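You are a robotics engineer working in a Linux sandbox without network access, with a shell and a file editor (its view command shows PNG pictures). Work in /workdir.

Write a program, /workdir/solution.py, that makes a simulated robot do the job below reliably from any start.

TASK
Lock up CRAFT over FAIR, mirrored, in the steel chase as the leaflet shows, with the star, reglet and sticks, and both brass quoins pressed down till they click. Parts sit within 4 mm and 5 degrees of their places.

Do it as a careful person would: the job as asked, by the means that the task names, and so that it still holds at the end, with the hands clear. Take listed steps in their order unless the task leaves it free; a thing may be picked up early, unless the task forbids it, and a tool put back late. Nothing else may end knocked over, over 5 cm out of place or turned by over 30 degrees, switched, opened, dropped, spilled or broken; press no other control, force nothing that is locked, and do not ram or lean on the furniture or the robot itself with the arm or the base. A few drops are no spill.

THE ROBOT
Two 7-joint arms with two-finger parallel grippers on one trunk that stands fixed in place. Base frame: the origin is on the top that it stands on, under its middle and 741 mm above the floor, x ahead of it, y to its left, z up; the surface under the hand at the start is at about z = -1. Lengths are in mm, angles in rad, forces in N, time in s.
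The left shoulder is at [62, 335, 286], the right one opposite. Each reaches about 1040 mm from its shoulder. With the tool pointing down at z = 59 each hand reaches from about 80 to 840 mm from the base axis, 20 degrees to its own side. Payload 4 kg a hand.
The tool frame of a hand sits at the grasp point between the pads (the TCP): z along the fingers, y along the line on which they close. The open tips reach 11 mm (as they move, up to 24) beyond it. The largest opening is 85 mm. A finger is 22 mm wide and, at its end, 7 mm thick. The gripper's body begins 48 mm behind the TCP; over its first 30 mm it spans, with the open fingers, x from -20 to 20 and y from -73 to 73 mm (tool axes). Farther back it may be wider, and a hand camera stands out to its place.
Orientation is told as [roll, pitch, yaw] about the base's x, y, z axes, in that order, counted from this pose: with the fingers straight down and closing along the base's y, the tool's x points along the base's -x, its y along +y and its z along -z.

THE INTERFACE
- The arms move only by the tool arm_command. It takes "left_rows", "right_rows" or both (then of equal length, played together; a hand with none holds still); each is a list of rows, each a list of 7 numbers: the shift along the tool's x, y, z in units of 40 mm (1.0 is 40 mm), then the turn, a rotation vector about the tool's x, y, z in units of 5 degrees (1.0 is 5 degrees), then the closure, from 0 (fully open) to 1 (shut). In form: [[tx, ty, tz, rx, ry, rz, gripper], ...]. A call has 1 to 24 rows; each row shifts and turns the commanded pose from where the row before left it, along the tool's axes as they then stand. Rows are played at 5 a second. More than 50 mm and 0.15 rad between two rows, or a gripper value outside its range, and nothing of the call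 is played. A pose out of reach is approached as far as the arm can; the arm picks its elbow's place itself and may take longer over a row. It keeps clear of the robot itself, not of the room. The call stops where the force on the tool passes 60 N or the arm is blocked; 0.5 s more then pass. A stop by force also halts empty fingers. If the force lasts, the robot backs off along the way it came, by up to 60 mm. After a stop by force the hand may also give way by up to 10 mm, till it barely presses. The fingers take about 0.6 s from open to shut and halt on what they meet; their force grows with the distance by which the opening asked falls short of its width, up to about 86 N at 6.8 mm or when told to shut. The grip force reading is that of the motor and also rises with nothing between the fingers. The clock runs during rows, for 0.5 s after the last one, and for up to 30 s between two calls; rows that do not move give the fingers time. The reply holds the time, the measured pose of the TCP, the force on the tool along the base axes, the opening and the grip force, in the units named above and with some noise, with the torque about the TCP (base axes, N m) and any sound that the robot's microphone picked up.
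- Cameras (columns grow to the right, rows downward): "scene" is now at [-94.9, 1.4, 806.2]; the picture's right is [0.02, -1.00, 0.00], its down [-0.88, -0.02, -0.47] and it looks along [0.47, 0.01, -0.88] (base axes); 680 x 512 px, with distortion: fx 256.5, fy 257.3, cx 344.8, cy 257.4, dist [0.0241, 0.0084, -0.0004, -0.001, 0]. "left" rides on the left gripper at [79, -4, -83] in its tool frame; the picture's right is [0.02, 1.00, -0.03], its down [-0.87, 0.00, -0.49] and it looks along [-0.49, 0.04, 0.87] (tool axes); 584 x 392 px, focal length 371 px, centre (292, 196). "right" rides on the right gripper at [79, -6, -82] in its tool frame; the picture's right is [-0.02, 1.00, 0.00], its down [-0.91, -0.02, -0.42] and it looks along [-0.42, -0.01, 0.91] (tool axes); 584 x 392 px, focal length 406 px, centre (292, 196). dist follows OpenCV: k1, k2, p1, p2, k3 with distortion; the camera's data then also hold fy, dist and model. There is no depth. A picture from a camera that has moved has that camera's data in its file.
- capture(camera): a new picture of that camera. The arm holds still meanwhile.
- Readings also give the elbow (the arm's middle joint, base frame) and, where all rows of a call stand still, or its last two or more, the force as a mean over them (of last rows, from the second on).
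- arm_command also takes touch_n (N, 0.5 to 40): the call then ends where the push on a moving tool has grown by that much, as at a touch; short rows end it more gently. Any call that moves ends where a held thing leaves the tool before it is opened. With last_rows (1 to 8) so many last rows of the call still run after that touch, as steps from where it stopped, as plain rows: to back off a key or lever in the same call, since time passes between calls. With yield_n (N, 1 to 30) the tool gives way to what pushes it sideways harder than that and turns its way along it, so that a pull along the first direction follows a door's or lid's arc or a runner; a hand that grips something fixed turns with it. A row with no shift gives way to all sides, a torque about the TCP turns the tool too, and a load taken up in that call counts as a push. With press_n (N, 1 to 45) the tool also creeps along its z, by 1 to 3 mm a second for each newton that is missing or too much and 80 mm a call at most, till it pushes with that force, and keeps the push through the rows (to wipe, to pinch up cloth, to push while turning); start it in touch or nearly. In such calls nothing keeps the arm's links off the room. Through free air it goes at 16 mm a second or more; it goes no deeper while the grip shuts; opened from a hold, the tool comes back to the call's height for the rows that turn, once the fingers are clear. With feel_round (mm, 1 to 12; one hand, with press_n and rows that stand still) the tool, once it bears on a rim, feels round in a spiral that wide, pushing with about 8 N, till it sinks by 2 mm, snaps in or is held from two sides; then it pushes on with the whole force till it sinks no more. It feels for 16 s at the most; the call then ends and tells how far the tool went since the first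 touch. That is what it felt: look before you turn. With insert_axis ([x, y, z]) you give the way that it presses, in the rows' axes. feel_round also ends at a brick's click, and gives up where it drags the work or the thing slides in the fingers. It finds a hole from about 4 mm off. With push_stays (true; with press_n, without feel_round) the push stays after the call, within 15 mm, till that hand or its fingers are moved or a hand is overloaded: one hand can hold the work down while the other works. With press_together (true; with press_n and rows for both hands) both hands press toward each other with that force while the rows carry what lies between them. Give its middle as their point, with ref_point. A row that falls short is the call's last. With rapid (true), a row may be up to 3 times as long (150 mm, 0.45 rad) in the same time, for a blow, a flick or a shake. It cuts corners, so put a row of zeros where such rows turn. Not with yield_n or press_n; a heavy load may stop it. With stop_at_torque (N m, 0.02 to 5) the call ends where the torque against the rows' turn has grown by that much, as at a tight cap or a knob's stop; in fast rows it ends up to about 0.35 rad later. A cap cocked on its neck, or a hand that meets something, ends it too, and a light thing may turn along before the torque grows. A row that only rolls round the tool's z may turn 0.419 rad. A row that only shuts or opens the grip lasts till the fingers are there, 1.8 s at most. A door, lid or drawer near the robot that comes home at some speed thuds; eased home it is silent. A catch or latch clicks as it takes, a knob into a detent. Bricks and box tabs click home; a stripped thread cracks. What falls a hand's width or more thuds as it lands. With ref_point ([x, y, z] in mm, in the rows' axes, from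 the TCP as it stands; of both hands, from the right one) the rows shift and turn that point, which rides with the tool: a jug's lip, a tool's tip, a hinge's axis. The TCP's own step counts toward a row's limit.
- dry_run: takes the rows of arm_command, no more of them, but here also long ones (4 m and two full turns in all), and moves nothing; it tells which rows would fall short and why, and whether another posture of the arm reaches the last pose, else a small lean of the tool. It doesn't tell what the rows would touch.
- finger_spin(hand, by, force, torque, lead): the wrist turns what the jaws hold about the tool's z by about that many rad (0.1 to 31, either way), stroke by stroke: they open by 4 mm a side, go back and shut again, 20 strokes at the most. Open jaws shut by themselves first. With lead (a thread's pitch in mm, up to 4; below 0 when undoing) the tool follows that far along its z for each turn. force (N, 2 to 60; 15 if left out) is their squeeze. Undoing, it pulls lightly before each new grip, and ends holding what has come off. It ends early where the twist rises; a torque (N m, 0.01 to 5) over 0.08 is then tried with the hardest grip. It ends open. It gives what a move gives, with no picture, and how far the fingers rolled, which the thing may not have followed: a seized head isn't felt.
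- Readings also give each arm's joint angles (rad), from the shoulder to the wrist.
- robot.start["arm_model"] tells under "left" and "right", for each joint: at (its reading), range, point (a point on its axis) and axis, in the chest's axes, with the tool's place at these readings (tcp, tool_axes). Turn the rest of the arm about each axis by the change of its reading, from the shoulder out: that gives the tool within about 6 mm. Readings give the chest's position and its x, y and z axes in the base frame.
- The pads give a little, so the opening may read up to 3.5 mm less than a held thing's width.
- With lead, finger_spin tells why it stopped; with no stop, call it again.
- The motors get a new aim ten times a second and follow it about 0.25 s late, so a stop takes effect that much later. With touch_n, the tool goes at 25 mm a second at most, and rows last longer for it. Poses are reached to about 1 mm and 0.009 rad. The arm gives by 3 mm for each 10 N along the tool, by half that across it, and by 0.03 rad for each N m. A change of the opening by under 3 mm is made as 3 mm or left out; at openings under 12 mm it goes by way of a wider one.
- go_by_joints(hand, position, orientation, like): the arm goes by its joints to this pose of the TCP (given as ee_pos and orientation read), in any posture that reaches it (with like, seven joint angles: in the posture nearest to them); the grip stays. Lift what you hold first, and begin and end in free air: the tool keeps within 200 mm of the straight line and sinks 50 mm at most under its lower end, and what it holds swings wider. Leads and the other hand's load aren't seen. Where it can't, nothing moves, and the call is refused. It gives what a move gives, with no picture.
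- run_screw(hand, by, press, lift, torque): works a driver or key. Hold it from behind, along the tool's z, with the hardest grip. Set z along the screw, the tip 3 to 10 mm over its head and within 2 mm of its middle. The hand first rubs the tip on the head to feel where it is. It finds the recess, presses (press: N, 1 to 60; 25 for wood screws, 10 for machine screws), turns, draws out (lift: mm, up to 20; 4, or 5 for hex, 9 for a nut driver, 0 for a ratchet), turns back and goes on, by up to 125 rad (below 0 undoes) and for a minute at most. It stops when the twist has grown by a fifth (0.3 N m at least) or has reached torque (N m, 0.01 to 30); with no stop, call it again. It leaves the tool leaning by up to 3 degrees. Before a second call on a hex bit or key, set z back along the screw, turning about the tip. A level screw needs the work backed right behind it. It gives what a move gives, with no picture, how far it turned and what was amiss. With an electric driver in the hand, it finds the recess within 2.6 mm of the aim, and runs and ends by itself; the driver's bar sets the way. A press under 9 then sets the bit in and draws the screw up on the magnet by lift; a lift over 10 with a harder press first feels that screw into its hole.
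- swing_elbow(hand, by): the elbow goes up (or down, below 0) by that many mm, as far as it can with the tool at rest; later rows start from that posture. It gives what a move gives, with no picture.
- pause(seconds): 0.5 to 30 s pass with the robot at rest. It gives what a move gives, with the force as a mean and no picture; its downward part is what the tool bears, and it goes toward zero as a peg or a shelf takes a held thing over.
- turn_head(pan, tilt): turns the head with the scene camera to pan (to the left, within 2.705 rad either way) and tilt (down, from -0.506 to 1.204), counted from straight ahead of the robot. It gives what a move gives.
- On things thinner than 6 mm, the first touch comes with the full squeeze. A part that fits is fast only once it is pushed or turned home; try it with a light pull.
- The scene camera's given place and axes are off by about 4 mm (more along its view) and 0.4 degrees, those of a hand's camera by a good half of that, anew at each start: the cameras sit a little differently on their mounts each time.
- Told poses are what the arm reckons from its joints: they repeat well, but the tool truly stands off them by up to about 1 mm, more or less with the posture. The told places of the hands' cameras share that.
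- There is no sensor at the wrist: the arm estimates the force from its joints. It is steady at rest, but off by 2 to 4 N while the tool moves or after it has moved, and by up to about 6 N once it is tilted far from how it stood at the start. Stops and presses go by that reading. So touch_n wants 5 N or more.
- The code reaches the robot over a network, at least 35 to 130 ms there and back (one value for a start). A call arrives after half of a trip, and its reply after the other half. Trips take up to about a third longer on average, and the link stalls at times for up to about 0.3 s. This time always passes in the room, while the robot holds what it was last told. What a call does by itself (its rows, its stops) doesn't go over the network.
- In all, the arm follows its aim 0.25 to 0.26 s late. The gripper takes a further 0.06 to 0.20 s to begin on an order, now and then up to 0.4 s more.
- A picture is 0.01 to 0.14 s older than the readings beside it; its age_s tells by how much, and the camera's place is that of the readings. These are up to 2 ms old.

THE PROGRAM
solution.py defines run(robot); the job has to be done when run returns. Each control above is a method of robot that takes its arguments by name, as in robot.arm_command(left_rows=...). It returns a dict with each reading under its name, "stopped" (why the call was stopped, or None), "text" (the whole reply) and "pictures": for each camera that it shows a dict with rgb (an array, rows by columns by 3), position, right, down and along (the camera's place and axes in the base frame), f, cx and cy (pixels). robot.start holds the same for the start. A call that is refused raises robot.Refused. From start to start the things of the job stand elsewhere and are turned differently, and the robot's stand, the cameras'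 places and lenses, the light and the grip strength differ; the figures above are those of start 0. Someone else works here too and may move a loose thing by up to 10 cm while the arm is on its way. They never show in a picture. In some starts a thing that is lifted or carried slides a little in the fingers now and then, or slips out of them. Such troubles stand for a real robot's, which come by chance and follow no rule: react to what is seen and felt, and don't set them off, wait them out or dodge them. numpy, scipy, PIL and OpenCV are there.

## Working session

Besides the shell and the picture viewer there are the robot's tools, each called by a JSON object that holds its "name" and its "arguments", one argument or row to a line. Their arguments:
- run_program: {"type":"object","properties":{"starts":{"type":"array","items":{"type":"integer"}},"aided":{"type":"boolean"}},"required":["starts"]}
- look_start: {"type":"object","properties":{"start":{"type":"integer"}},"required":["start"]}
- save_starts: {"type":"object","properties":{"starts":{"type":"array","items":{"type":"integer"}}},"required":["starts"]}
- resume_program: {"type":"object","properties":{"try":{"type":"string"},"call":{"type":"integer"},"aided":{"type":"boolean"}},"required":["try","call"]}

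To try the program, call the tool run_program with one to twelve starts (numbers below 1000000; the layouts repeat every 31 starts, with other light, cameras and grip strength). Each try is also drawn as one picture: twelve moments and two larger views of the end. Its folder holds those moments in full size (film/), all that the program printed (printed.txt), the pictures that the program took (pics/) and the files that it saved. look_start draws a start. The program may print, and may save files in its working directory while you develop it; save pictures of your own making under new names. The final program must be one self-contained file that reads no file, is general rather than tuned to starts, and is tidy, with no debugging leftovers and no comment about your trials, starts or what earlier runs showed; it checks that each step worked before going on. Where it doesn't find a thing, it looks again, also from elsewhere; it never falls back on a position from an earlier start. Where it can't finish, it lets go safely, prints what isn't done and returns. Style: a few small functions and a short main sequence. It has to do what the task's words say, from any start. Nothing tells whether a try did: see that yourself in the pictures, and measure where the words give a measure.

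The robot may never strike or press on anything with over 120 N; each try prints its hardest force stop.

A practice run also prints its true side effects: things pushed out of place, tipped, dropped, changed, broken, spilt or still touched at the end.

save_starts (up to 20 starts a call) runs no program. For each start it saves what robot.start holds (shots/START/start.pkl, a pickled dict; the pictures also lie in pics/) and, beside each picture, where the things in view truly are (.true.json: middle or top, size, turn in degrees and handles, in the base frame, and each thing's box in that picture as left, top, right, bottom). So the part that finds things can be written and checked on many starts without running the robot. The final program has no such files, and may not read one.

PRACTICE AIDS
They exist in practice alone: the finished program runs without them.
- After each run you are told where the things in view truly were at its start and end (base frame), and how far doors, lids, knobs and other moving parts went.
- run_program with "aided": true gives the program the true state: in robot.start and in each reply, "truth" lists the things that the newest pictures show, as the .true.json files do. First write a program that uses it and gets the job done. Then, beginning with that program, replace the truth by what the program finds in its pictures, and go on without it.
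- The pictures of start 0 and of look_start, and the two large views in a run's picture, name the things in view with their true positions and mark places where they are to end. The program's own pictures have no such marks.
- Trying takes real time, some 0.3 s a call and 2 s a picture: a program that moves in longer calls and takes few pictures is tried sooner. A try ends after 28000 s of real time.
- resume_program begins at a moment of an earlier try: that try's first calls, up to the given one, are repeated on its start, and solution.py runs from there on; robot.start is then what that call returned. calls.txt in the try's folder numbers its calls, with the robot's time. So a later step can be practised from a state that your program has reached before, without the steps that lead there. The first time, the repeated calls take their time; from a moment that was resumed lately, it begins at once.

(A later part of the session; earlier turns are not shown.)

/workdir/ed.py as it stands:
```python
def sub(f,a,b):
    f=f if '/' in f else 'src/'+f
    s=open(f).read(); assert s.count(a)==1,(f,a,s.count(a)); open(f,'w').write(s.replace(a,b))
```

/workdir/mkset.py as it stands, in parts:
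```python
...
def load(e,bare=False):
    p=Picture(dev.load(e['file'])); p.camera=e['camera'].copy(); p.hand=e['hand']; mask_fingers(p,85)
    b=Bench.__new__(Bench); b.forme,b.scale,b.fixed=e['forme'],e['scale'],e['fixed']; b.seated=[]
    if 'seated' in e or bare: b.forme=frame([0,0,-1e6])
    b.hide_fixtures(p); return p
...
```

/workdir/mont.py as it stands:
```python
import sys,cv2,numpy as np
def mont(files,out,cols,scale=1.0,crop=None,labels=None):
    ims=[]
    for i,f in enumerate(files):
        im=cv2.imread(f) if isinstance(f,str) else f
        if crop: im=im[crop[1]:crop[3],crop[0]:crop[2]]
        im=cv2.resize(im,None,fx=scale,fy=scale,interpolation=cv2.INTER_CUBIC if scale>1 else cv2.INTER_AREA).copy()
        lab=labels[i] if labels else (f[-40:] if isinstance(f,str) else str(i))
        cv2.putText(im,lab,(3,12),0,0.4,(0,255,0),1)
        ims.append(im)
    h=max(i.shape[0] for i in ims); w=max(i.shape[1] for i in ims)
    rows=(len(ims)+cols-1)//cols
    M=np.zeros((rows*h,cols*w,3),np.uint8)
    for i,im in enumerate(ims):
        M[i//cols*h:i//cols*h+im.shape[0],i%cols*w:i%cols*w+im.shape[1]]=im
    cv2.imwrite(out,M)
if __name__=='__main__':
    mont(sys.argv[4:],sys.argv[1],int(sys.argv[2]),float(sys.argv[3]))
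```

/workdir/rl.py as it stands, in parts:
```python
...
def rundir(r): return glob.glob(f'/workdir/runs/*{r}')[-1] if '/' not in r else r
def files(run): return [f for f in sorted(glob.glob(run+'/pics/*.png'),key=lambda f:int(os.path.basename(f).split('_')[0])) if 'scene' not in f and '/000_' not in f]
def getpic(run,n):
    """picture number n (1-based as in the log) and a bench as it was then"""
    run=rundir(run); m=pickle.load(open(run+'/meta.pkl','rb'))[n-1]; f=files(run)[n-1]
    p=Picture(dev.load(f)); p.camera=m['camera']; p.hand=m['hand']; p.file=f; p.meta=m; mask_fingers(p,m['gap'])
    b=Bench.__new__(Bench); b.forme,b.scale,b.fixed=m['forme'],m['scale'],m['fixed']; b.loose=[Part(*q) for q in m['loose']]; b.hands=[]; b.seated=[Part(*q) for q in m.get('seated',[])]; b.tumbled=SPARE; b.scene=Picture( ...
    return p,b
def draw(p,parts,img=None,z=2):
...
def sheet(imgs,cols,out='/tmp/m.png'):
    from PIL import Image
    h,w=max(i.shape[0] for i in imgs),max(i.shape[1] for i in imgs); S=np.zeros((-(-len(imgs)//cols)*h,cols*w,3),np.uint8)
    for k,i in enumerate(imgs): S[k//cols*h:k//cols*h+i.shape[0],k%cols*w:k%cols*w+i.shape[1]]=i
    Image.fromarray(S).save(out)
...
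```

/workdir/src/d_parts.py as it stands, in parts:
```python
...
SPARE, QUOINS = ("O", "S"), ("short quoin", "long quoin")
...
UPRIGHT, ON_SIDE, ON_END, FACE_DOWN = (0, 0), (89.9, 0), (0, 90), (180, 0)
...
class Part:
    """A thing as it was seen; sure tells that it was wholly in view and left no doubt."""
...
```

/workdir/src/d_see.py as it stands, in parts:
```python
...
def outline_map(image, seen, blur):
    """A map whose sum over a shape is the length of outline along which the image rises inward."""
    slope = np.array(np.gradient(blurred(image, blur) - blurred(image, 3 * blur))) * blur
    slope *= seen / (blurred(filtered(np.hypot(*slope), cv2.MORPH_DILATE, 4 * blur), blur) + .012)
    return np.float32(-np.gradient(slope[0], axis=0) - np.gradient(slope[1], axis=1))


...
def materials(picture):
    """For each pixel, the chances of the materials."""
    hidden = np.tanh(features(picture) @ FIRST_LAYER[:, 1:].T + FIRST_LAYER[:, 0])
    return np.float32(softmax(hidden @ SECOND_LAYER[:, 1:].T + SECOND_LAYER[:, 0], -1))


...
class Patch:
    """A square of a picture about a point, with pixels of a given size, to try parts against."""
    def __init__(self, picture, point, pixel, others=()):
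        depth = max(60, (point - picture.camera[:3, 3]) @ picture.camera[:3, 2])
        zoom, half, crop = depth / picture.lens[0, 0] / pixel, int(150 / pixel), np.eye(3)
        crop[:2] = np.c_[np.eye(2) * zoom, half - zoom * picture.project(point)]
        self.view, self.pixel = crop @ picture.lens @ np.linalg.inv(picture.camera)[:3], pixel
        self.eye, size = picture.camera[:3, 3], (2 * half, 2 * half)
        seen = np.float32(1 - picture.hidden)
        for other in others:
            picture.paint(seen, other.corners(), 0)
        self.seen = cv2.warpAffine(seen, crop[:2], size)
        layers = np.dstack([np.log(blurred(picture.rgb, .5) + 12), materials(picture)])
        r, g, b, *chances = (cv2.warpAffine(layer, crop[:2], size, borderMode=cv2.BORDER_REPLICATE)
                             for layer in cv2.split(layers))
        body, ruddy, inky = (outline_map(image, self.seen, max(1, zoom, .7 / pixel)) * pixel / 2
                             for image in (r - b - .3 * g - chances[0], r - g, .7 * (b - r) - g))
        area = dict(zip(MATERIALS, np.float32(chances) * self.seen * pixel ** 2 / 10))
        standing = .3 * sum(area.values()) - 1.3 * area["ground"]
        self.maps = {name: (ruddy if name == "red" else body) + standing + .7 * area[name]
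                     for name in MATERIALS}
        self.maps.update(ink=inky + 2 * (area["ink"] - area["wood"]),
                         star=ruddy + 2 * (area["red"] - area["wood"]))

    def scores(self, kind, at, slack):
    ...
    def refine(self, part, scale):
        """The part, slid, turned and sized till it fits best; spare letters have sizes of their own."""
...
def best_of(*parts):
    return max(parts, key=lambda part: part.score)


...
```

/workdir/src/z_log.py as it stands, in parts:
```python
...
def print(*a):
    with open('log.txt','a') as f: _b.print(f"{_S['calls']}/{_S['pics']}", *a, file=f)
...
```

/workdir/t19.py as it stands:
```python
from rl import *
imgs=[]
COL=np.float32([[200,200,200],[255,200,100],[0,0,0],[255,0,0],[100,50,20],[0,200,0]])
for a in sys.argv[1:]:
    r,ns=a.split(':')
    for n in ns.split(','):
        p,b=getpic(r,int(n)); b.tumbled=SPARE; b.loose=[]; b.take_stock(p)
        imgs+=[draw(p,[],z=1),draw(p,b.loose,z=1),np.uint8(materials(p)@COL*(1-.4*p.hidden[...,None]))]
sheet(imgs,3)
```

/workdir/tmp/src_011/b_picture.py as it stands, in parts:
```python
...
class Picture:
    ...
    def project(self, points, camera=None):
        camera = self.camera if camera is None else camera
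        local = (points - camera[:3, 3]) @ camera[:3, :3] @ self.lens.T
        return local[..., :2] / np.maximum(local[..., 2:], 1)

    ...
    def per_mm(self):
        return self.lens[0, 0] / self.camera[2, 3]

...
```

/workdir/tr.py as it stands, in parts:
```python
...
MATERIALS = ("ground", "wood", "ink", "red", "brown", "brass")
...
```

View /tmp/m.png

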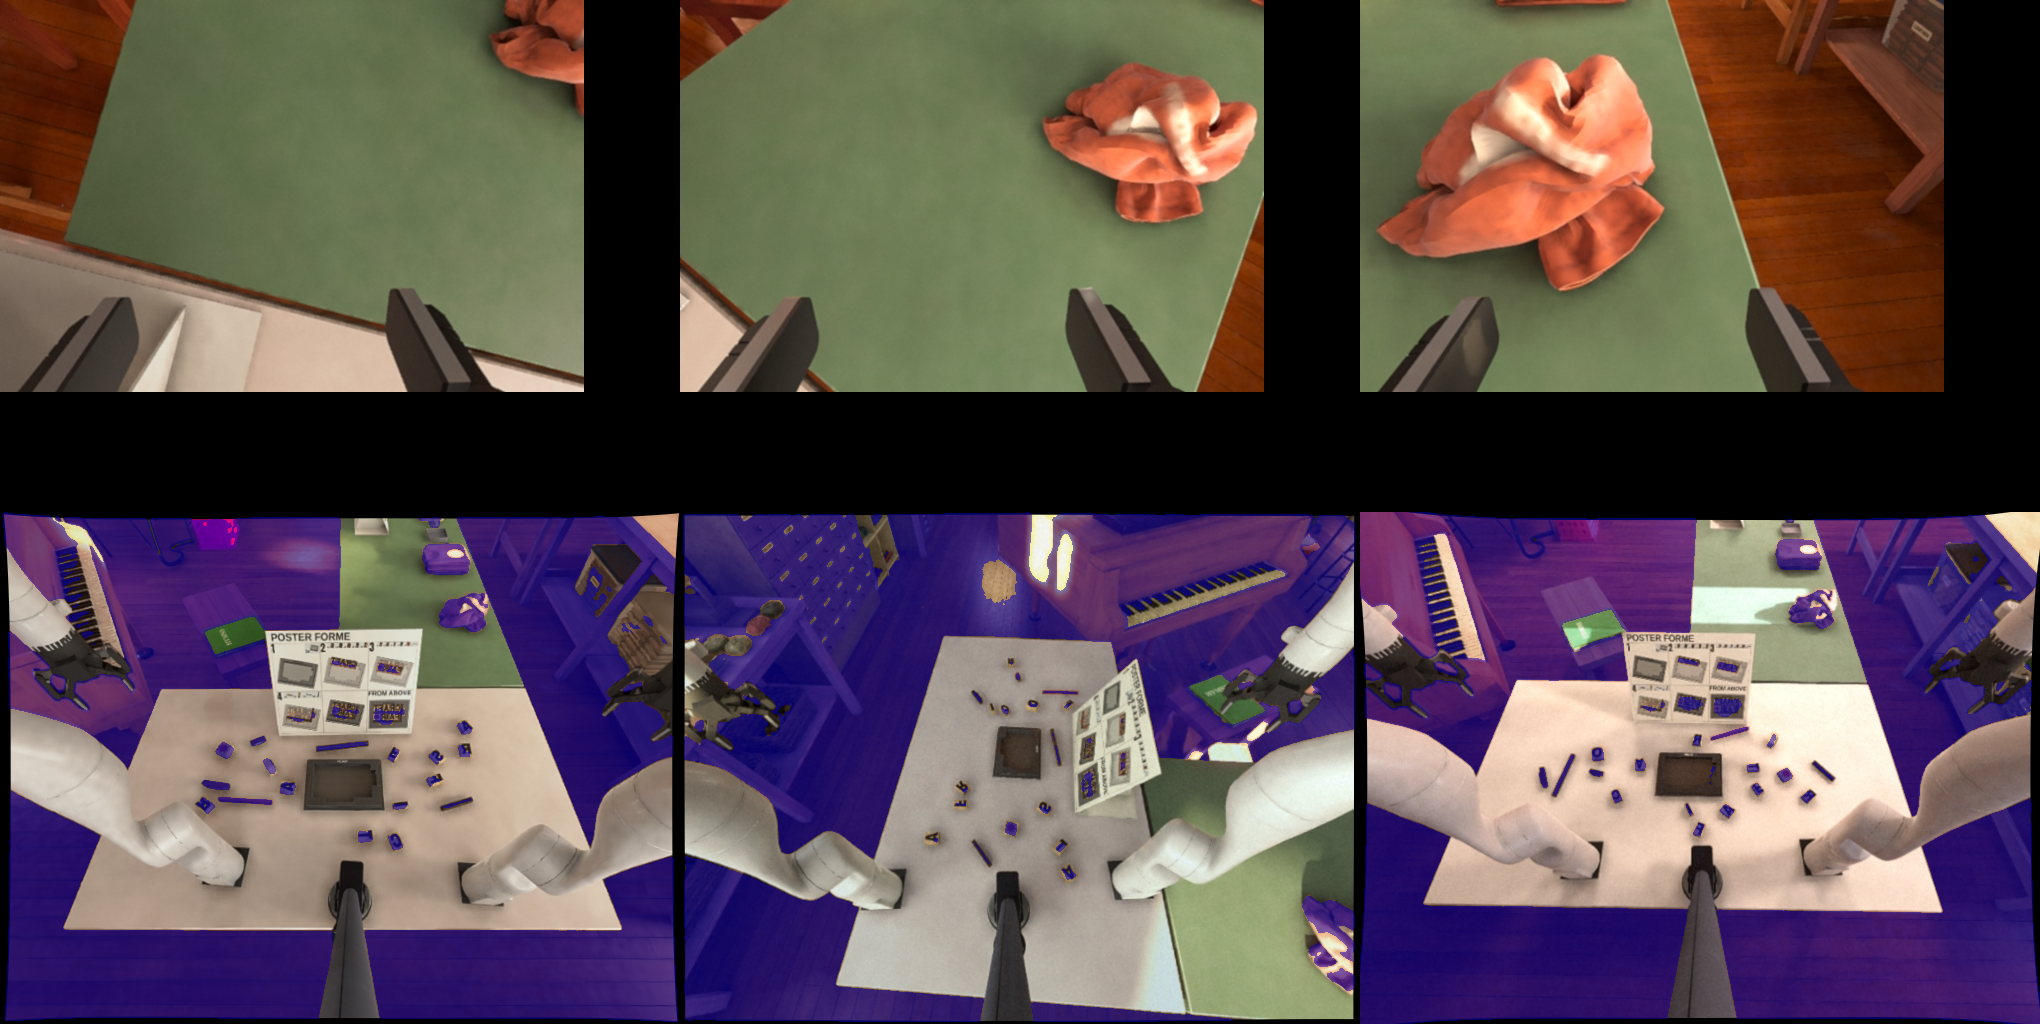

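```bash
cd /workdir && cp -r src tmp/src_017 && time python3 mkset.py && time python3 pix.py && grep -v posture runs/017_start227/log.txt | sed -n '/long quoin 0/,$p' | grep -v search | cut -c1-230 | head -70
```

```text
1185 2417 [1.33 4.08 5.56 7.03] [ 68.34 100.   100.   228.89]
(902597, 14) [594898 102365  96505  30057  45965  32807]
483/82 long quoin 0 723.7
486/82    STRAIGHTEN right [ 0.54  0.21  1.45  1.72 -0.21  1.4   0.29]
490/82   plan [('left', [345.0, 511.0, 29.0, 202.0, 0.0, -15.0], 20.5, [336.0, -129.0, 85.0, -0.0, -45.0, -15.0]), ('right', [389.0, -158.0, 84.0, 180.0, -45.0, -15.0], 14.6, [389.0, -142.0, 30.0, 180.0, 0.0, -15.0])]
493/83    saw [('long quoin', [322, 499, 202, 90, 0], 186, True, 135)]
497/83   plan [('left', [346.0, 512.0, 29.0, 202.0, 0.0, -15.0], 20.5, [366.0, -129.0, 85.0, -0.0, -45.0, -15.0]), ('right', [419.0, -158.0, 84.0, 180.0, -45.0, -15.0], 14.6, [419.0, -142.0, 30.0, 180.0, 0.0, -15.0])]
501/83    gap 20.7 20.5 53.3 [ 1.3 -1.6  1.2] [-0.09  0.46  0.27]
510/84    gap 14.7 14.6 51.0 [-0.6  0.3  1.6] [ 0.17 -0.98  0.05]
523/85   plan [('right', [392.0, -142.0, 32.0, 180.0, 0.0, 0.0], 14.6, [280.0, 46.0, 76.0, 268.0, 0.0, 0.0])]
526/86    saw [('long quoin', [390, -144, 180, 90, 0], 142, False, 140)]
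529/87    saw [('long quoin', [391, -143, 0, 0, 0], 147, False, 147)]
532/88    saw []
536/89    saw [('long quoin', [389, -144, -1, 0, 0], 91, False, 91)]
539/89    STRAIGHTEN right [ 0.4   0.12  1.2   1.71 -0.11  1.38  0.16]
544/90    saw []
549/91    saw []
553/92    saw [('long quoin', [389, -144, 0, 0, 0], 103, False, 102)]
557/93    saw [('reglet', [735, -249, 88, 0, 0], 60, False, 0)]
560/94    saw []
566/95    saw []
569/96    saw []
572/97    saw []
576/98    saw [('long quoin', [389, -145, 181, 90, 0], 155, True, 145)]
580/98   plan [('left', [416.0, -141.0, 29.0, 181.0, 0.0, -15.0], 20.5, [366.0, -129.0, 85.0, 0.0, -45.0, -15.0]), ('right', [419.0, -158.0, 84.0, 180.0, -45.0, -15.0], 14.6, [419.0, -142.0, 30.0, 180.0, 0.0, -15.0])]
584/99    saw [('long quoin', [390, -144, 0, 0, 0], 134, False, 130)]
590/100    saw [('long quoin', [391, -144, 0, 0, 0], 149, True, 139)]
591/100   plan [('right', [391.0, -144.0, 32.0, 180.0, 0.0, 0.0], 14.6, [280.0, 46.0, 76.0, 268.0, 0.0, 0.0])]
594/101    saw [('long quoin', [391, -144, 0, 0, 0], 142, False, 141)]
597/102    saw [('long quoin', [391, -144, 0, 0, 0], 146, False, 140)]
600/103    saw []
604/104    saw [('long quoin', [391, -145, 178, 90, 0], 91, False, 86)]
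610/105    saw []
615/106    saw []
619/107    saw [('long quoin', [390, -144, -2, 0, 0], 98, False, 97)]
623/108    saw [('reglet', [735, -251, 88, 0, 0], 63, False, 0)]
626/109    saw []
632/110    saw []
635/111    saw []
638/112    saw [('O', [405, 340, 104, 0, 0], 384, True, 227)]
642/113    saw [('long quoin', [390, -145, 180, 90, 0], 149, False, 145)]
647/114    saw [('reglet', [727, -568, 89, 0, 0], 88, True, 46), ('reglet', [730, -409, 88, 0, 0], 48, False, 39)]
651/115    saw [('reglet', [45, -636, -2, 0, 0], 64, False, 57)]
656/116    saw []
662/117    saw []
669/118    saw []
674/118   plan [('left', [416.0, -142.0, 29.0, 180.0, 0.0, -15.0], 20.5, [366.0, -129.0, 85.0, -0.0, -45.0, -15.0]), ('right', [419.0, -158.0, 84.0, 180.0, -45.0, -15.0], 14.6, [419.0, -142.0, 30.0, 180.0, 0.0, -15.0])]
678/119    saw [('long quoin', [390, -144, 180, 90, 0], 137, False, 136)]
678/119 TROUBLE no long quoin is found
681/119 long quoin 1 1134.7
684/120    saw [('S', [449, -240, 240, 0, 90], 154, True, 37), ('long quoin', [390, -142, 180, 90, 0], 142, True, 136)]
688/120   plan [('left', [417.0, -139.0, 29.0, 180.0, 0.0, -15.0], 20.5, [336.0, -159.0, 85.0, -0.0, -45.0, -15.0]), ('right', [389.0, -188.0, 84.0, 180.0, -45.0, -15.0], 14.6, [389.0, -172.0, 30.0, 180.0, 0.0, -15.0])]
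692/121    saw [('long quoin', [390, -144, 0, 0, 0], 146, False, 141)]
695/122    saw [('long quoin', [391, -144, 180, 90, 0], 152, False, 151)]
701/123    saw [('long quoin', [392, -143, 0, 0, 0], 113, False, 112)]
704/124    saw []
708/125    saw [('reglet', [-71, -114, 89, 0, 0], 165, False, 132)]
714/126    saw [('O', [405, 340, 112, 0, 0], 306, True, 197)]
719/127    saw [('reglet', [735, -251, 88, 0, 0], 61, False, 0)]
723/128    saw [('star', [222, -656, 1, 0, 0], 96, False, 69)]
729/129    saw []
735/130    saw []
740/131    saw []
743/132    saw [('long quoin', [390, -145, 180, 90, 0], 162, True, 149)]
747/132   plan [('left', [416.0, -142.0, 29.0, 180.0, 0.0, -15.0], 20.5, [366.0, -129.0, 85.0, -0.0, -45.0, -15.0]), ('right', [419.0, -158.0, 84.0, 180.0, -45.0, -15.0], 14.6, [419.0, -142.0, 30.0, 180.0, 0.0, -15.0])]
751/133    saw [('long quoin', [390, -144, 0, 0, 0], 136, False, 134)]
757/134    saw [('long quoin', [390, -143, 180, 90, 0], 146, False, 146)]
760/135    saw [('reglet', [725, -518, 88, 0, 0], 156, True, 47), ('reglet', [732, -278, 89, 0, 0], 99, True, 80)]
764/136    saw [('long quoin', [390, -145, -2, 0, 0], 84, False, 83)]
770/137    saw [('long quoin', [390, -144, 0, 0, 0], 193, False, 176)]
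775/138    saw []
778/139    saw []
real	1m52.816s
user	3m32.097s
sys	0m3.901s

real	0m19.835s
user	0m36.414s
sys	0m2.158s
```

```bash
cd /workdir && cat > t21.py <<'E'
from rl import *
COL=np.float32([[200,200,200],[255,200,100],[0,0,0],[255,0,0],[100,50,20],[0,200,0]])
imgs=[]
for n in (86,87,98,99,113,120,122,132):
    p,b=getpic('017_start227',n); pt=np.array([390.5,-144,8]); P=Patch(p,pt,.6)
    A=P.refine(Part('long quoin',np.r_[pt[:2],7.5*b.scale,0,0,0],b.scale),b.scale)
    B=best_of(*[P.refine(Part('long quoin',np.r_[pt[:2],7.5*b.scale,y,*ON_SIDE],b.scale),b.scale) for y in (0,180)])
    A.sure=True; z=3/p.per_mm()*1.2; u=p.project(pt)*z
    crop=lambda i:cv2.getRectSubPix(i,(330,330),(float(u[0]),float(u[1])))
    imgs+=[crop(draw(p,[],z=z)),crop(draw(p,[A,B],z=z)),crop(cv2.resize(np.uint8(materials(p)@COL),None,fx=z,fy=z))]
    print(n,A.score,B.score)
sheet(imgs,6)
E
python3 t21.py
```

```text
86 143.4063262939453 144.39430236816406
87 149.12852478027344 150.24440002441406
98 146.0750732421875 156.62290954589844
99 136.07188415527344 132.86703491210938
113 145.5924072265625 150.13348388671875
120 136.37925720214844 144.70660400390625
122 150.11676025390625 152.12413024902344
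132 152.27655029296875 162.67027282714844
```

View /tmp/m.png

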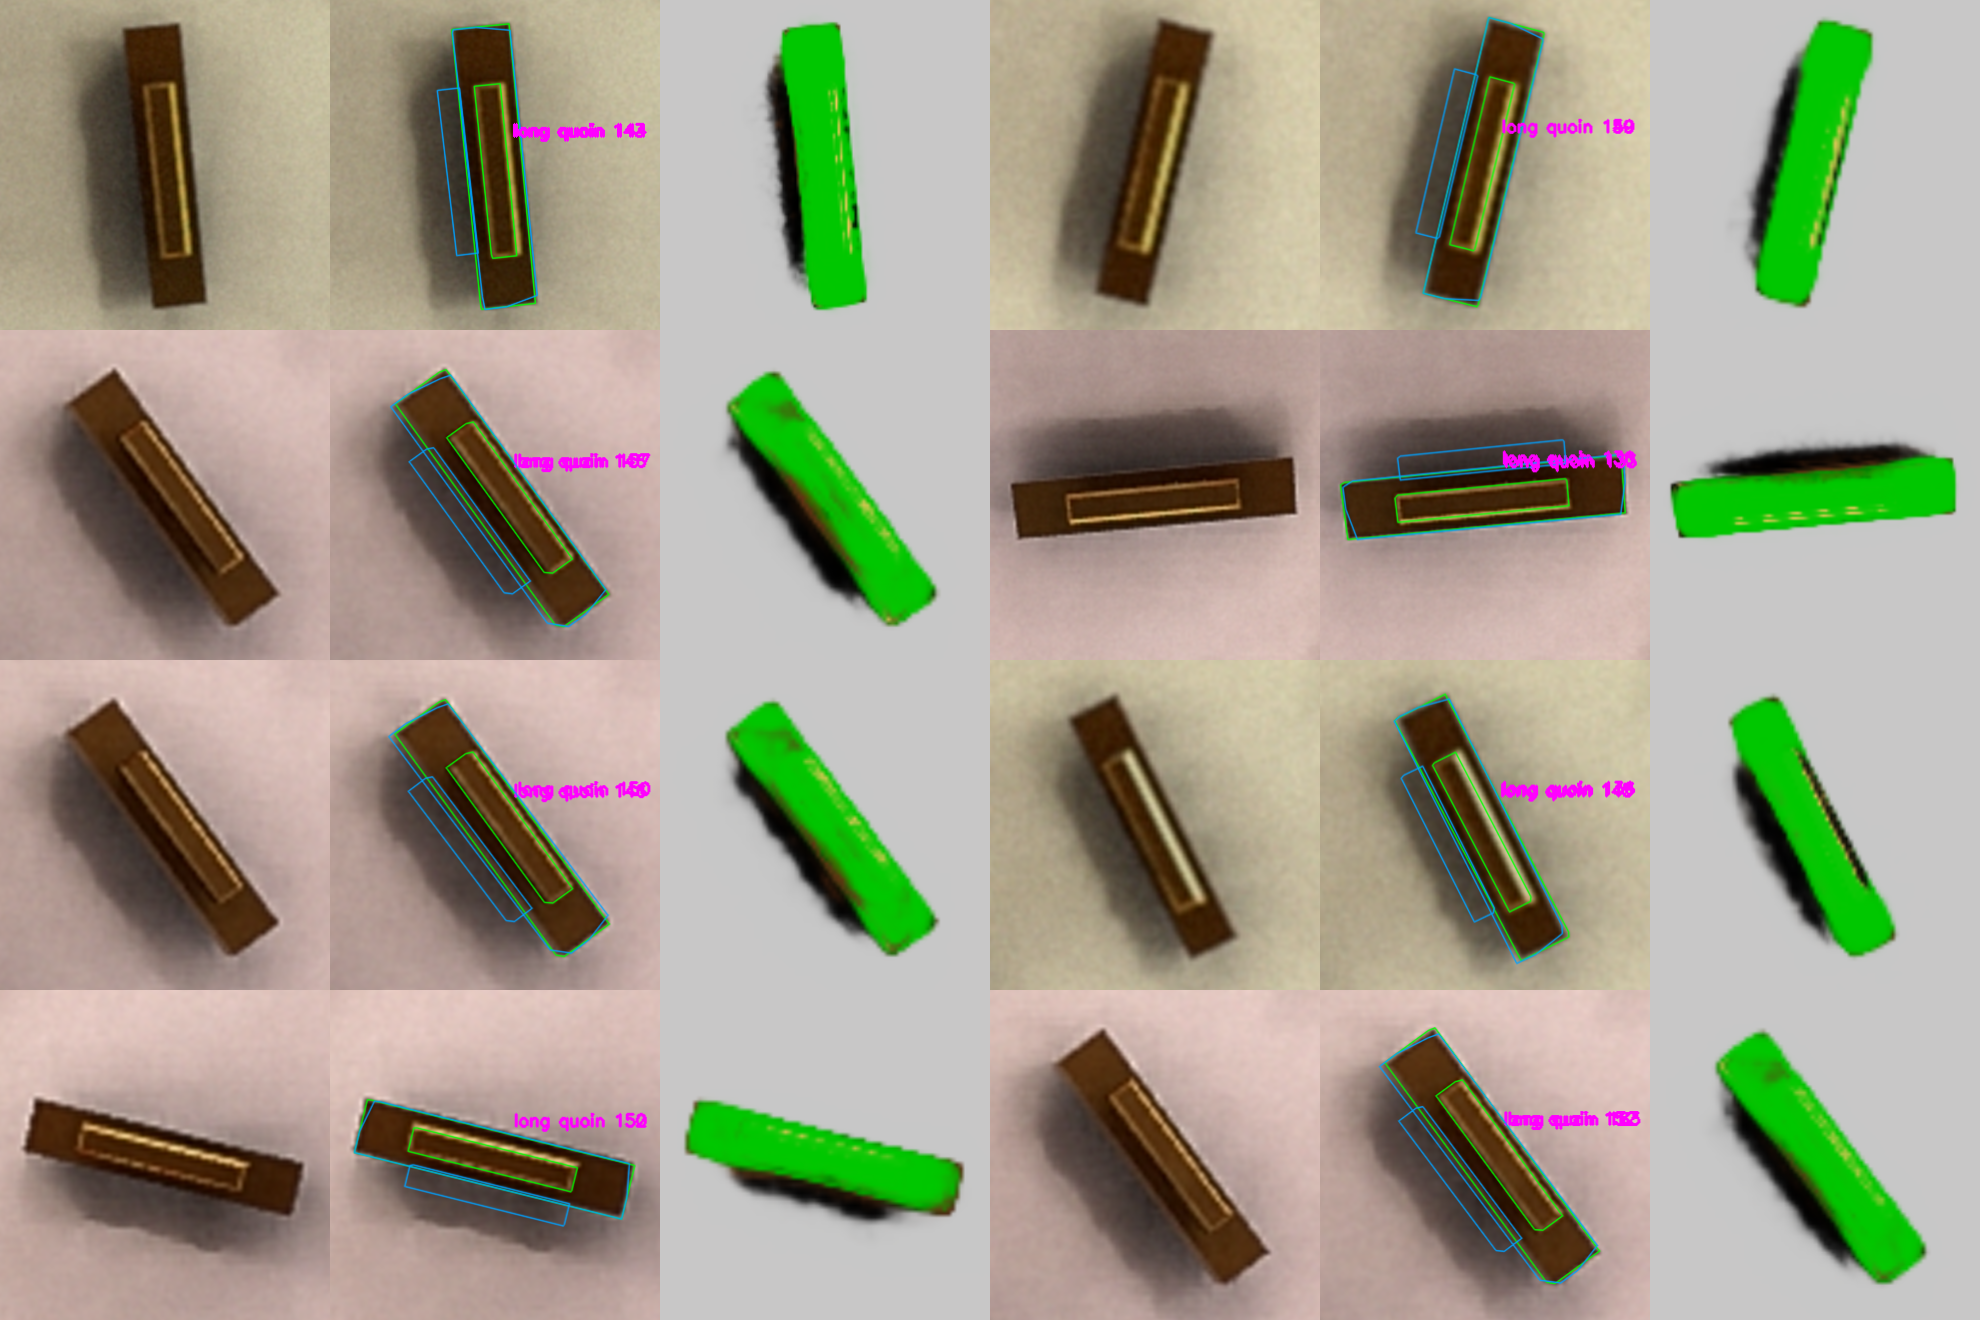

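```bash
cd /workdir && cat > t22.py <<'E'
import os; os.environ['OPENBLAS_NUM_THREADS']='1'
from mkset import *
E=[e for e in pickle.load(open('tmp/set.pkl','rb')) if any(q['kind'] in QUOINS for q in e['parts']) and 'seated' not in e]
def work(e):
    p=load(e); out=[]
    for t in e['parts']:
        if t['kind'] in QUOINS and t['score']>25:
            P=Patch(p,t['pose'][:3],.6); k=e['scale']
            f=lambda dy,rest:P.refine(Part(t['kind'],np.r_[t['pose'][:3],t['pose'][3]+dy,rest],k),k).score
            s=[f(0,UPRIGHT),f(0,ON_SIDE),f(180,ON_SIDE)]; i=int(t['pose'][4]>1); g=s.pop(i)
            out.append((g/max(s),g,i,p.camera[2,3],e['file'],t['kind']))
    return out
if __name__=='__main__':
    cv2.setNumThreads(1)
    with Pool(2) as pool: R=sum(pool.map(work,E,4),[])
    for i in (0,1): print(i,len([r for r in R if r[2]==i]),np.percentile([r[0] for r in R if r[2]==i],[0,2,5,10,25,50]).round(3).tolist(),np.percentile([r[1] for r in R if r[2]==i],[0,2,5,10,25,50]))
    for r in sorted(R)[:8]: print(np.array(r[:4]),r[4:])
E
python3 t22.py
python3 - <<'E'
from ed import sub
sub('d_see.py','''        body, ruddy, inky = (outline_map(image, self.seen, max(1, zoom, .7 / pixel)) * pixel / 2
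                             for image in (r - b - .3 * g - chances[0], r - g, .7 * (b - r) - g))
        area = dict(zip(MATERIALS, np.float32(chances) * self.seen * pixel ** 2 / 10))
        standing = .3 * sum(area.values()) - 1.3 * area["ground"]
        self.maps = {name: (ruddy if name == "red" else body) + standing + .7 * area[name]
                     for name in MATERIALS}
        self.maps.update(ink=inky + 2 * (area["ink"] - area["wood"]),
                         star=ruddy + 2 * (area["red"] - area["wood"]))
''','''        warm = r - b - .3 * g - chances[0]
        block, bar, ruddy, inky = (outline_map(image, self.seen, max(1, zoom, .7 / pixel)) * pixel / 2
                                   for image in (warm, warm - chances[2], r - g, .7 * (b - r) - g))
        ground, wood, ink, red, brown, brass = np.float32(chances) * self.seen * pixel ** 2 / 10
        standing = .3 * (wood + red + brown + brass) - ground
        self.maps = {"wood": block + standing + .7 * wood + .3 * ink,
                     "red": ruddy + standing + .7 * red - ink,
                     "brown": bar + standing + .7 * brown - ink,
                     "brass": bar + standing + .7 * brass - ink,
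                     "ink": inky + 2 * (ink - wood), "star": ruddy + 2 * (red - wood)}
''')
E
python3 t22.py; time python3 tr.py 12 2;  python3 t22.py
```

```text
0 17 [0.776, 0.845, 0.948, 1.037, 1.141, 1.339] [ 96.25  98.7  102.38 104.64 119.21 135.69]
1 215 [0.958, 1.044, 1.07, 1.116, 1.187, 1.307] [ 46.06  99.29 117.35 123.2  138.44 174.11]
[  0.78 119.21   0.   411.8 ] ('shots/142/pics/000_left.png', 'long quoin')
[  0.96  88.93   1.   374.91] ('runs/017_start221/pics/106_right.png', 'long quoin')
[  0.99 139.73   0.   248.96] ('runs/017_start227/pics/574_right.png', 'long quoin')
[  1.   236.94   1.   418.9 ] ('shots/121/pics/000_right.png', 'long quoin')
[  1.04 130.55   1.   408.  ] ('runs/017_start224/pics/467_left.png', 'short quoin')
[  1.04 194.33   1.   407.6 ] ('shots/4/pics/000_left.png', 'long quoin')
[  1.04 117.16   1.   380.7 ] ('shots/102/pics/000_right.png', 'short quoin')
[  1.04 170.1    1.   393.8 ] ('shots/163/pics/000_right.png', 'short quoin')
0 17 [1.203, 1.234, 1.281, 1.306, 1.32, 1.394] [ 94.92  96.42  98.67 102.22 129.35 150.65]
1 215 [0.486, 1.04, 1.075, 1.116, 1.2, 1.317] [ 21.64  99.11 114.7  122.3  138.74 176.75]
[  0.49  21.64   1.   374.91] ('runs/017_start221/pics/106_right.png', 'long quoin')
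[  1.   114.98   1.   430.3 ] ('shots/187/pics/000_right.png', 'short quoin')
[  1.02 242.98   1.   418.9 ] ('shots/121/pics/000_right.png', 'long quoin')
[  1.03 113.01   1.   380.7 ] ('shots/102/pics/000_right.png', 'short quoin')
[  1.04 193.38   1.   407.6 ] ('shots/4/pics/000_left.png', 'long quoin')
[  1.04 166.01   1.   393.8 ] ('shots/163/pics/000_right.png', 'short quoin')
[  1.05 108.96   1.   371.  ] ('shots/32/pics/000_right.png', 'short quoin')
[  1.06 205.19   1.   378.9 ] ('shots/128/pics/000_left.png', 'long quoin')
loss 0.069 [0.984, 0.966, 0.962, 0.996, 0.964, 0.957] [0.889, 0.976, 0.986, 0.993, 0.931, 0.995]
loss 0.069 [0.986, 0.966, 0.963, 0.994, 0.958, 0.959] [0.901, 0.975, 0.986, 0.995, 0.929, 0.999]
loss 0.067 [0.987, 0.968, 0.96, 0.994, 0.959, 0.961] [0.899, 0.982, 0.983, 0.994, 0.918, 0.998]
loss 0.065 [0.986, 0.971, 0.957, 0.993, 0.961, 0.96] [0.914, 0.979, 0.984, 0.994, 0.949, 1.0]
0 17 [1.249, 1.269, 1.299, 1.311, 1.372, 1.398] [ 93.69  94.14  94.81  99.88 128.26 147.67]
1 215 [0.367, 1.018, 1.061, 1.106, 1.19, 1.305] [ 16.38  90.51 114.53 120.73 137.66 175.33]
[  0.37  16.38   1.   374.91] ('runs/017_start221/pics/106_right.png', 'long quoin')
[  0.99 108.7    1.   430.3 ] ('shots/187/pics/000_right.png', 'short quoin')
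[  1.   103.75   1.   371.  ] ('shots/32/pics/000_right.png', 'short quoin')
[  1.01 124.56   1.   408.  ] ('runs/017_start224/pics/467_left.png', 'short quoin')
[  1.02 243.19   1.   418.9 ] ('shots/121/pics/000_right.png', 'long quoin')
[  1.02 147.21   1.   427.9 ] ('shots/119/pics/000_right.png', 'short quoin')
[  1.02 120.72   1.   340.72] ('runs/017_start224/pics/038_left.png', 'short quoin')
[  1.04 161.66   1.   393.8 ] ('shots/163/pics/000_right.png', 'short quoin')
real	0m19.245s
user	0m19.907s
sys	0m0.634s
```

```bash
cd /workdir && python3 - <<'E'
from rl import *
for r,f in (('017_start221','106_right'),('017_start224','467_left'),('017_start224','038_left')):
    print([i+1 for i,x in enumerate(files(rundir(r))) if f in x])
E
time python3 bm.py 3 ""; grep -v posture runs/017_start221/log.txt | head -40 | cut -c1-330
```

```text
[18]
[69]
[5]
{} 409 wrong 2 (needed 2 ) margins [0.09 0.15 0.24 0.34] off [1.33 3.33 5.63] rank [0.   2.92 6.  ] yaw [0.5 1.  2. ]
   60 3 short quoin [89.9  0. ] 371 102 103 ('short quoin', [0.0, 0.0]) 2
   645 1 short stick [0. 0.] 226 35 38 ('I', [0.0, 0.0]) 0
   657 0 short quoin [89.9  0. ] 408 124 122 ('short quoin', [0.0, 0.0]) 2
133
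9/0 fixtures [507.   -50.    -4.   174.25   1.  ] 0.8016151590537784 472.165527563669 -242.53649600319014 172.5 0.9337500000000002 0.5981322447434074
34/6 calibrated left [0.   0.   6.28] [502.   -53.     0.   173.75   1.02] [ 583.95 -115.15  174.2     1.     -0.23    2.88    0.8    -0.31   -0.04    0.29] 1.004 0.83125
61/12 calibrated right [0.  0.  6.5] [512.8  -54.95   0.   174.45   1.06] [ 605.05 -136.    174.39    1.17    0.86    0.19  -17.13   -0.18   -0.07    0.08] 1.175 0.6566666666666666
61/12   search [553. 160.   0.]
67/13    saw [('S', [365, 137, 320, 0, 0], 211, False, 203), ('A', [291, 139, 86, 0, 0], 86, False, 84)]
67/13   search [313.  70.   0.]
70/14    saw [('O', [224, -14, 73, 180, 0], 150, True, 128), ('S', [282, -120, 144, 0, 0], 306, True, 232), ('I', [164, -150, 43, 0, 0], 129, True, 120), ('S', [364, 137, 140, 0, 0], 192, False, 187), ('T', [198, 220, 184, 0, 0], 180, True, 150), ('F', [304, 140, 176, 0, 0], 134, True, 88), ('O', [87, -173, 24, 0, 0], 46, False,
70/14   search [763. -50.   0.]
73/15    saw [('O', [720, -118, 151, 0, 0], 361, True, 239), ('C', [702, -9, 307, 0, 0], 182, True, 151), ('F', [718, -255, 222, 0, 0], 145, True, 137), ('short quoin', [770, 94, 28, 0, 0], 120, False, 117), ('long quoin', [912, -65, 10, 0, 0], 100, False, 99), ('I', [709, 40, 102, 0, 0], 100, True, 28), ('reglet', [792, -248, 8
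73/15   search [103. -20.   0.]
76/16    saw [('A', [84, -166, 116, 0, 0], 201, True, 178)]
76/16   search [ 433. -170.    0.]
82/17    saw [('S', [276, -119, 324, 0, 0], 311, False, 271), ('T', [149, -153, 230, 0, 0], 215, True, 143), ('S', [361, 147, 322, 0, 0], 87, False, 79), ('long stick', [533, -183, 4, 0, 0], 296, True, 234)]
82/17   search [ 943. -140.    0.]
85/18    saw [('R', [983, -37, 86, 0, 0], 275, True, 251), ('short quoin', [771, 97, 28, 0, 0], 67, False, 50), ('short quoin', [893, -68, 7, 0, 0], 68, True, 56)]
85/18   search [763. 220.   0.]
88/18    STRAIGHTEN right [-1.69  0.26 -1.27  1.67  0.24  1.4  -0.28]
93/19    saw [('C', [702, -7, 318, 0, 0], 182, True, 156), ('short quoin', [770, 97, 28, 0, 0], 137, False, 134)]
93/19   search [ 793. -440.    0.]
98/20    saw [('reglet', [793, -218, 86, 0, 0], 198, True, 13)]
98/20   search [ 313. -560.    0.]
101/21    saw []
101/21   search [283. 310.   0.]
106/22    saw [('S', [364, 138, 320, 0, 0], 237, True, 212), ('long stick', [107, 47, 34, 0, 0], 78, False, 77)]
106/22   search [ 133. -380.    0.]
111/23    saw [('S', [84, -160, 116, 0, 0], 149, False, 148), ('S', [286, -114, 145, 0, 0], 225, False, 208), ('long stick', [-32, -414, -5, 0, 0], 98, True, 90)]
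111/23   search [-17. 250.   0.]
115/24    saw [('A', [204, 216, 6, 0, 0], 284, True, 227), ('short stick', [161, 68, 34, 0, 0], 79, False, 74)]
115/24   search [ -77. -170.    0.]
119/25    saw [('S', [293, -118, 146, 0, 0], 394, False, 349), ('A', [89, -166, 116, 0, 0], 288, True, 202), ('T', [166, -152, 228, 0, 0], 219, True, 120), ('short stick', [191, 109, 39, 0, 0], 58, False, 58)]
119/25   search [133. 550.   0.]
125/26    saw []
125/26   search [ 403. -770.    0.]
130/27    saw [('reglet', [425, -986, 84, 0, 0], 67, False, 39)]
130/27   search [ 613. -200.    0.]
133/28    saw [('O', [724, -114, 152, 0, 0], 431, True, 298), ('long quoin', [804, -505, -5, 90, 0], 200, False, 190), ('C', [705, -1, 316, 0, 0], 248, True, 229), ('I', [712, 49, 105, 0, 0], 155, True, 71), ('reglet', [800, -226, 86, 0, 0], 226, False, 2), ('long stick', [528, -182, 4, 0, 0], 295, True, 224)]
133/28   search [493. 340.   0.]
138/29    saw []
138/29   search [1153.  190.    0.]
141/30    saw []
real	2m13.347s
user	4m20.537s
sys	0m0.711s
```

```bash
cd /workdir && python3 t19.py 017_start221:18,15 017_start224:69,5 | cut -c1-300
```

```text
   saw [('O', [712, -116, 154, 0, 0], 224, False, 200), ('R', [983, -37, 86, 0, 0], 272, True, 250), ('short quoin', [763, 102, 28, 0, 0], 49, False, 25), ('short quoin', [893, -67, 10, 0, 0], 66, False, 55), ('reglet', [786, -248, 86, 0, 0], 220, False, 1)]
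   saw [('O', [720, -118, 151, 0, 0], 351, True, 233), ('C', [702, -9, 307, 0, 0], 172, True, 143), ('F', [717, -256, 218, 0, 0], 140, True, 134), ('short quoin', [770, 94, 28, 0, 0], 119, True, 109), ('long quoin', [912, -65, 10, 0, 0], 99, False, 98), ('I', [708, 40, 102, 0, 0], 88, True, 25), ('r
   saw [('S', [331, -156, 63, 0, 0], 114, False, 109), ('short quoin', [248, -285, 43, 90, 0], 126, False, 122)]
   saw [('C', [316, -265, 312, 0, 0], 255, False, 228), ('S', [325, -153, 246, 0, 0], 299, False, 239), ('R', [236, -167, 211, 0, 0], 275, True, 207), ('F', [172, -161, 92, 0, 0], 215, True, 145), ('short quoin', [244, -281, 43, 90, 0], 134, True, 117), ('F', [125, -97, 158, 0, 0], 198, True, 125), 
```

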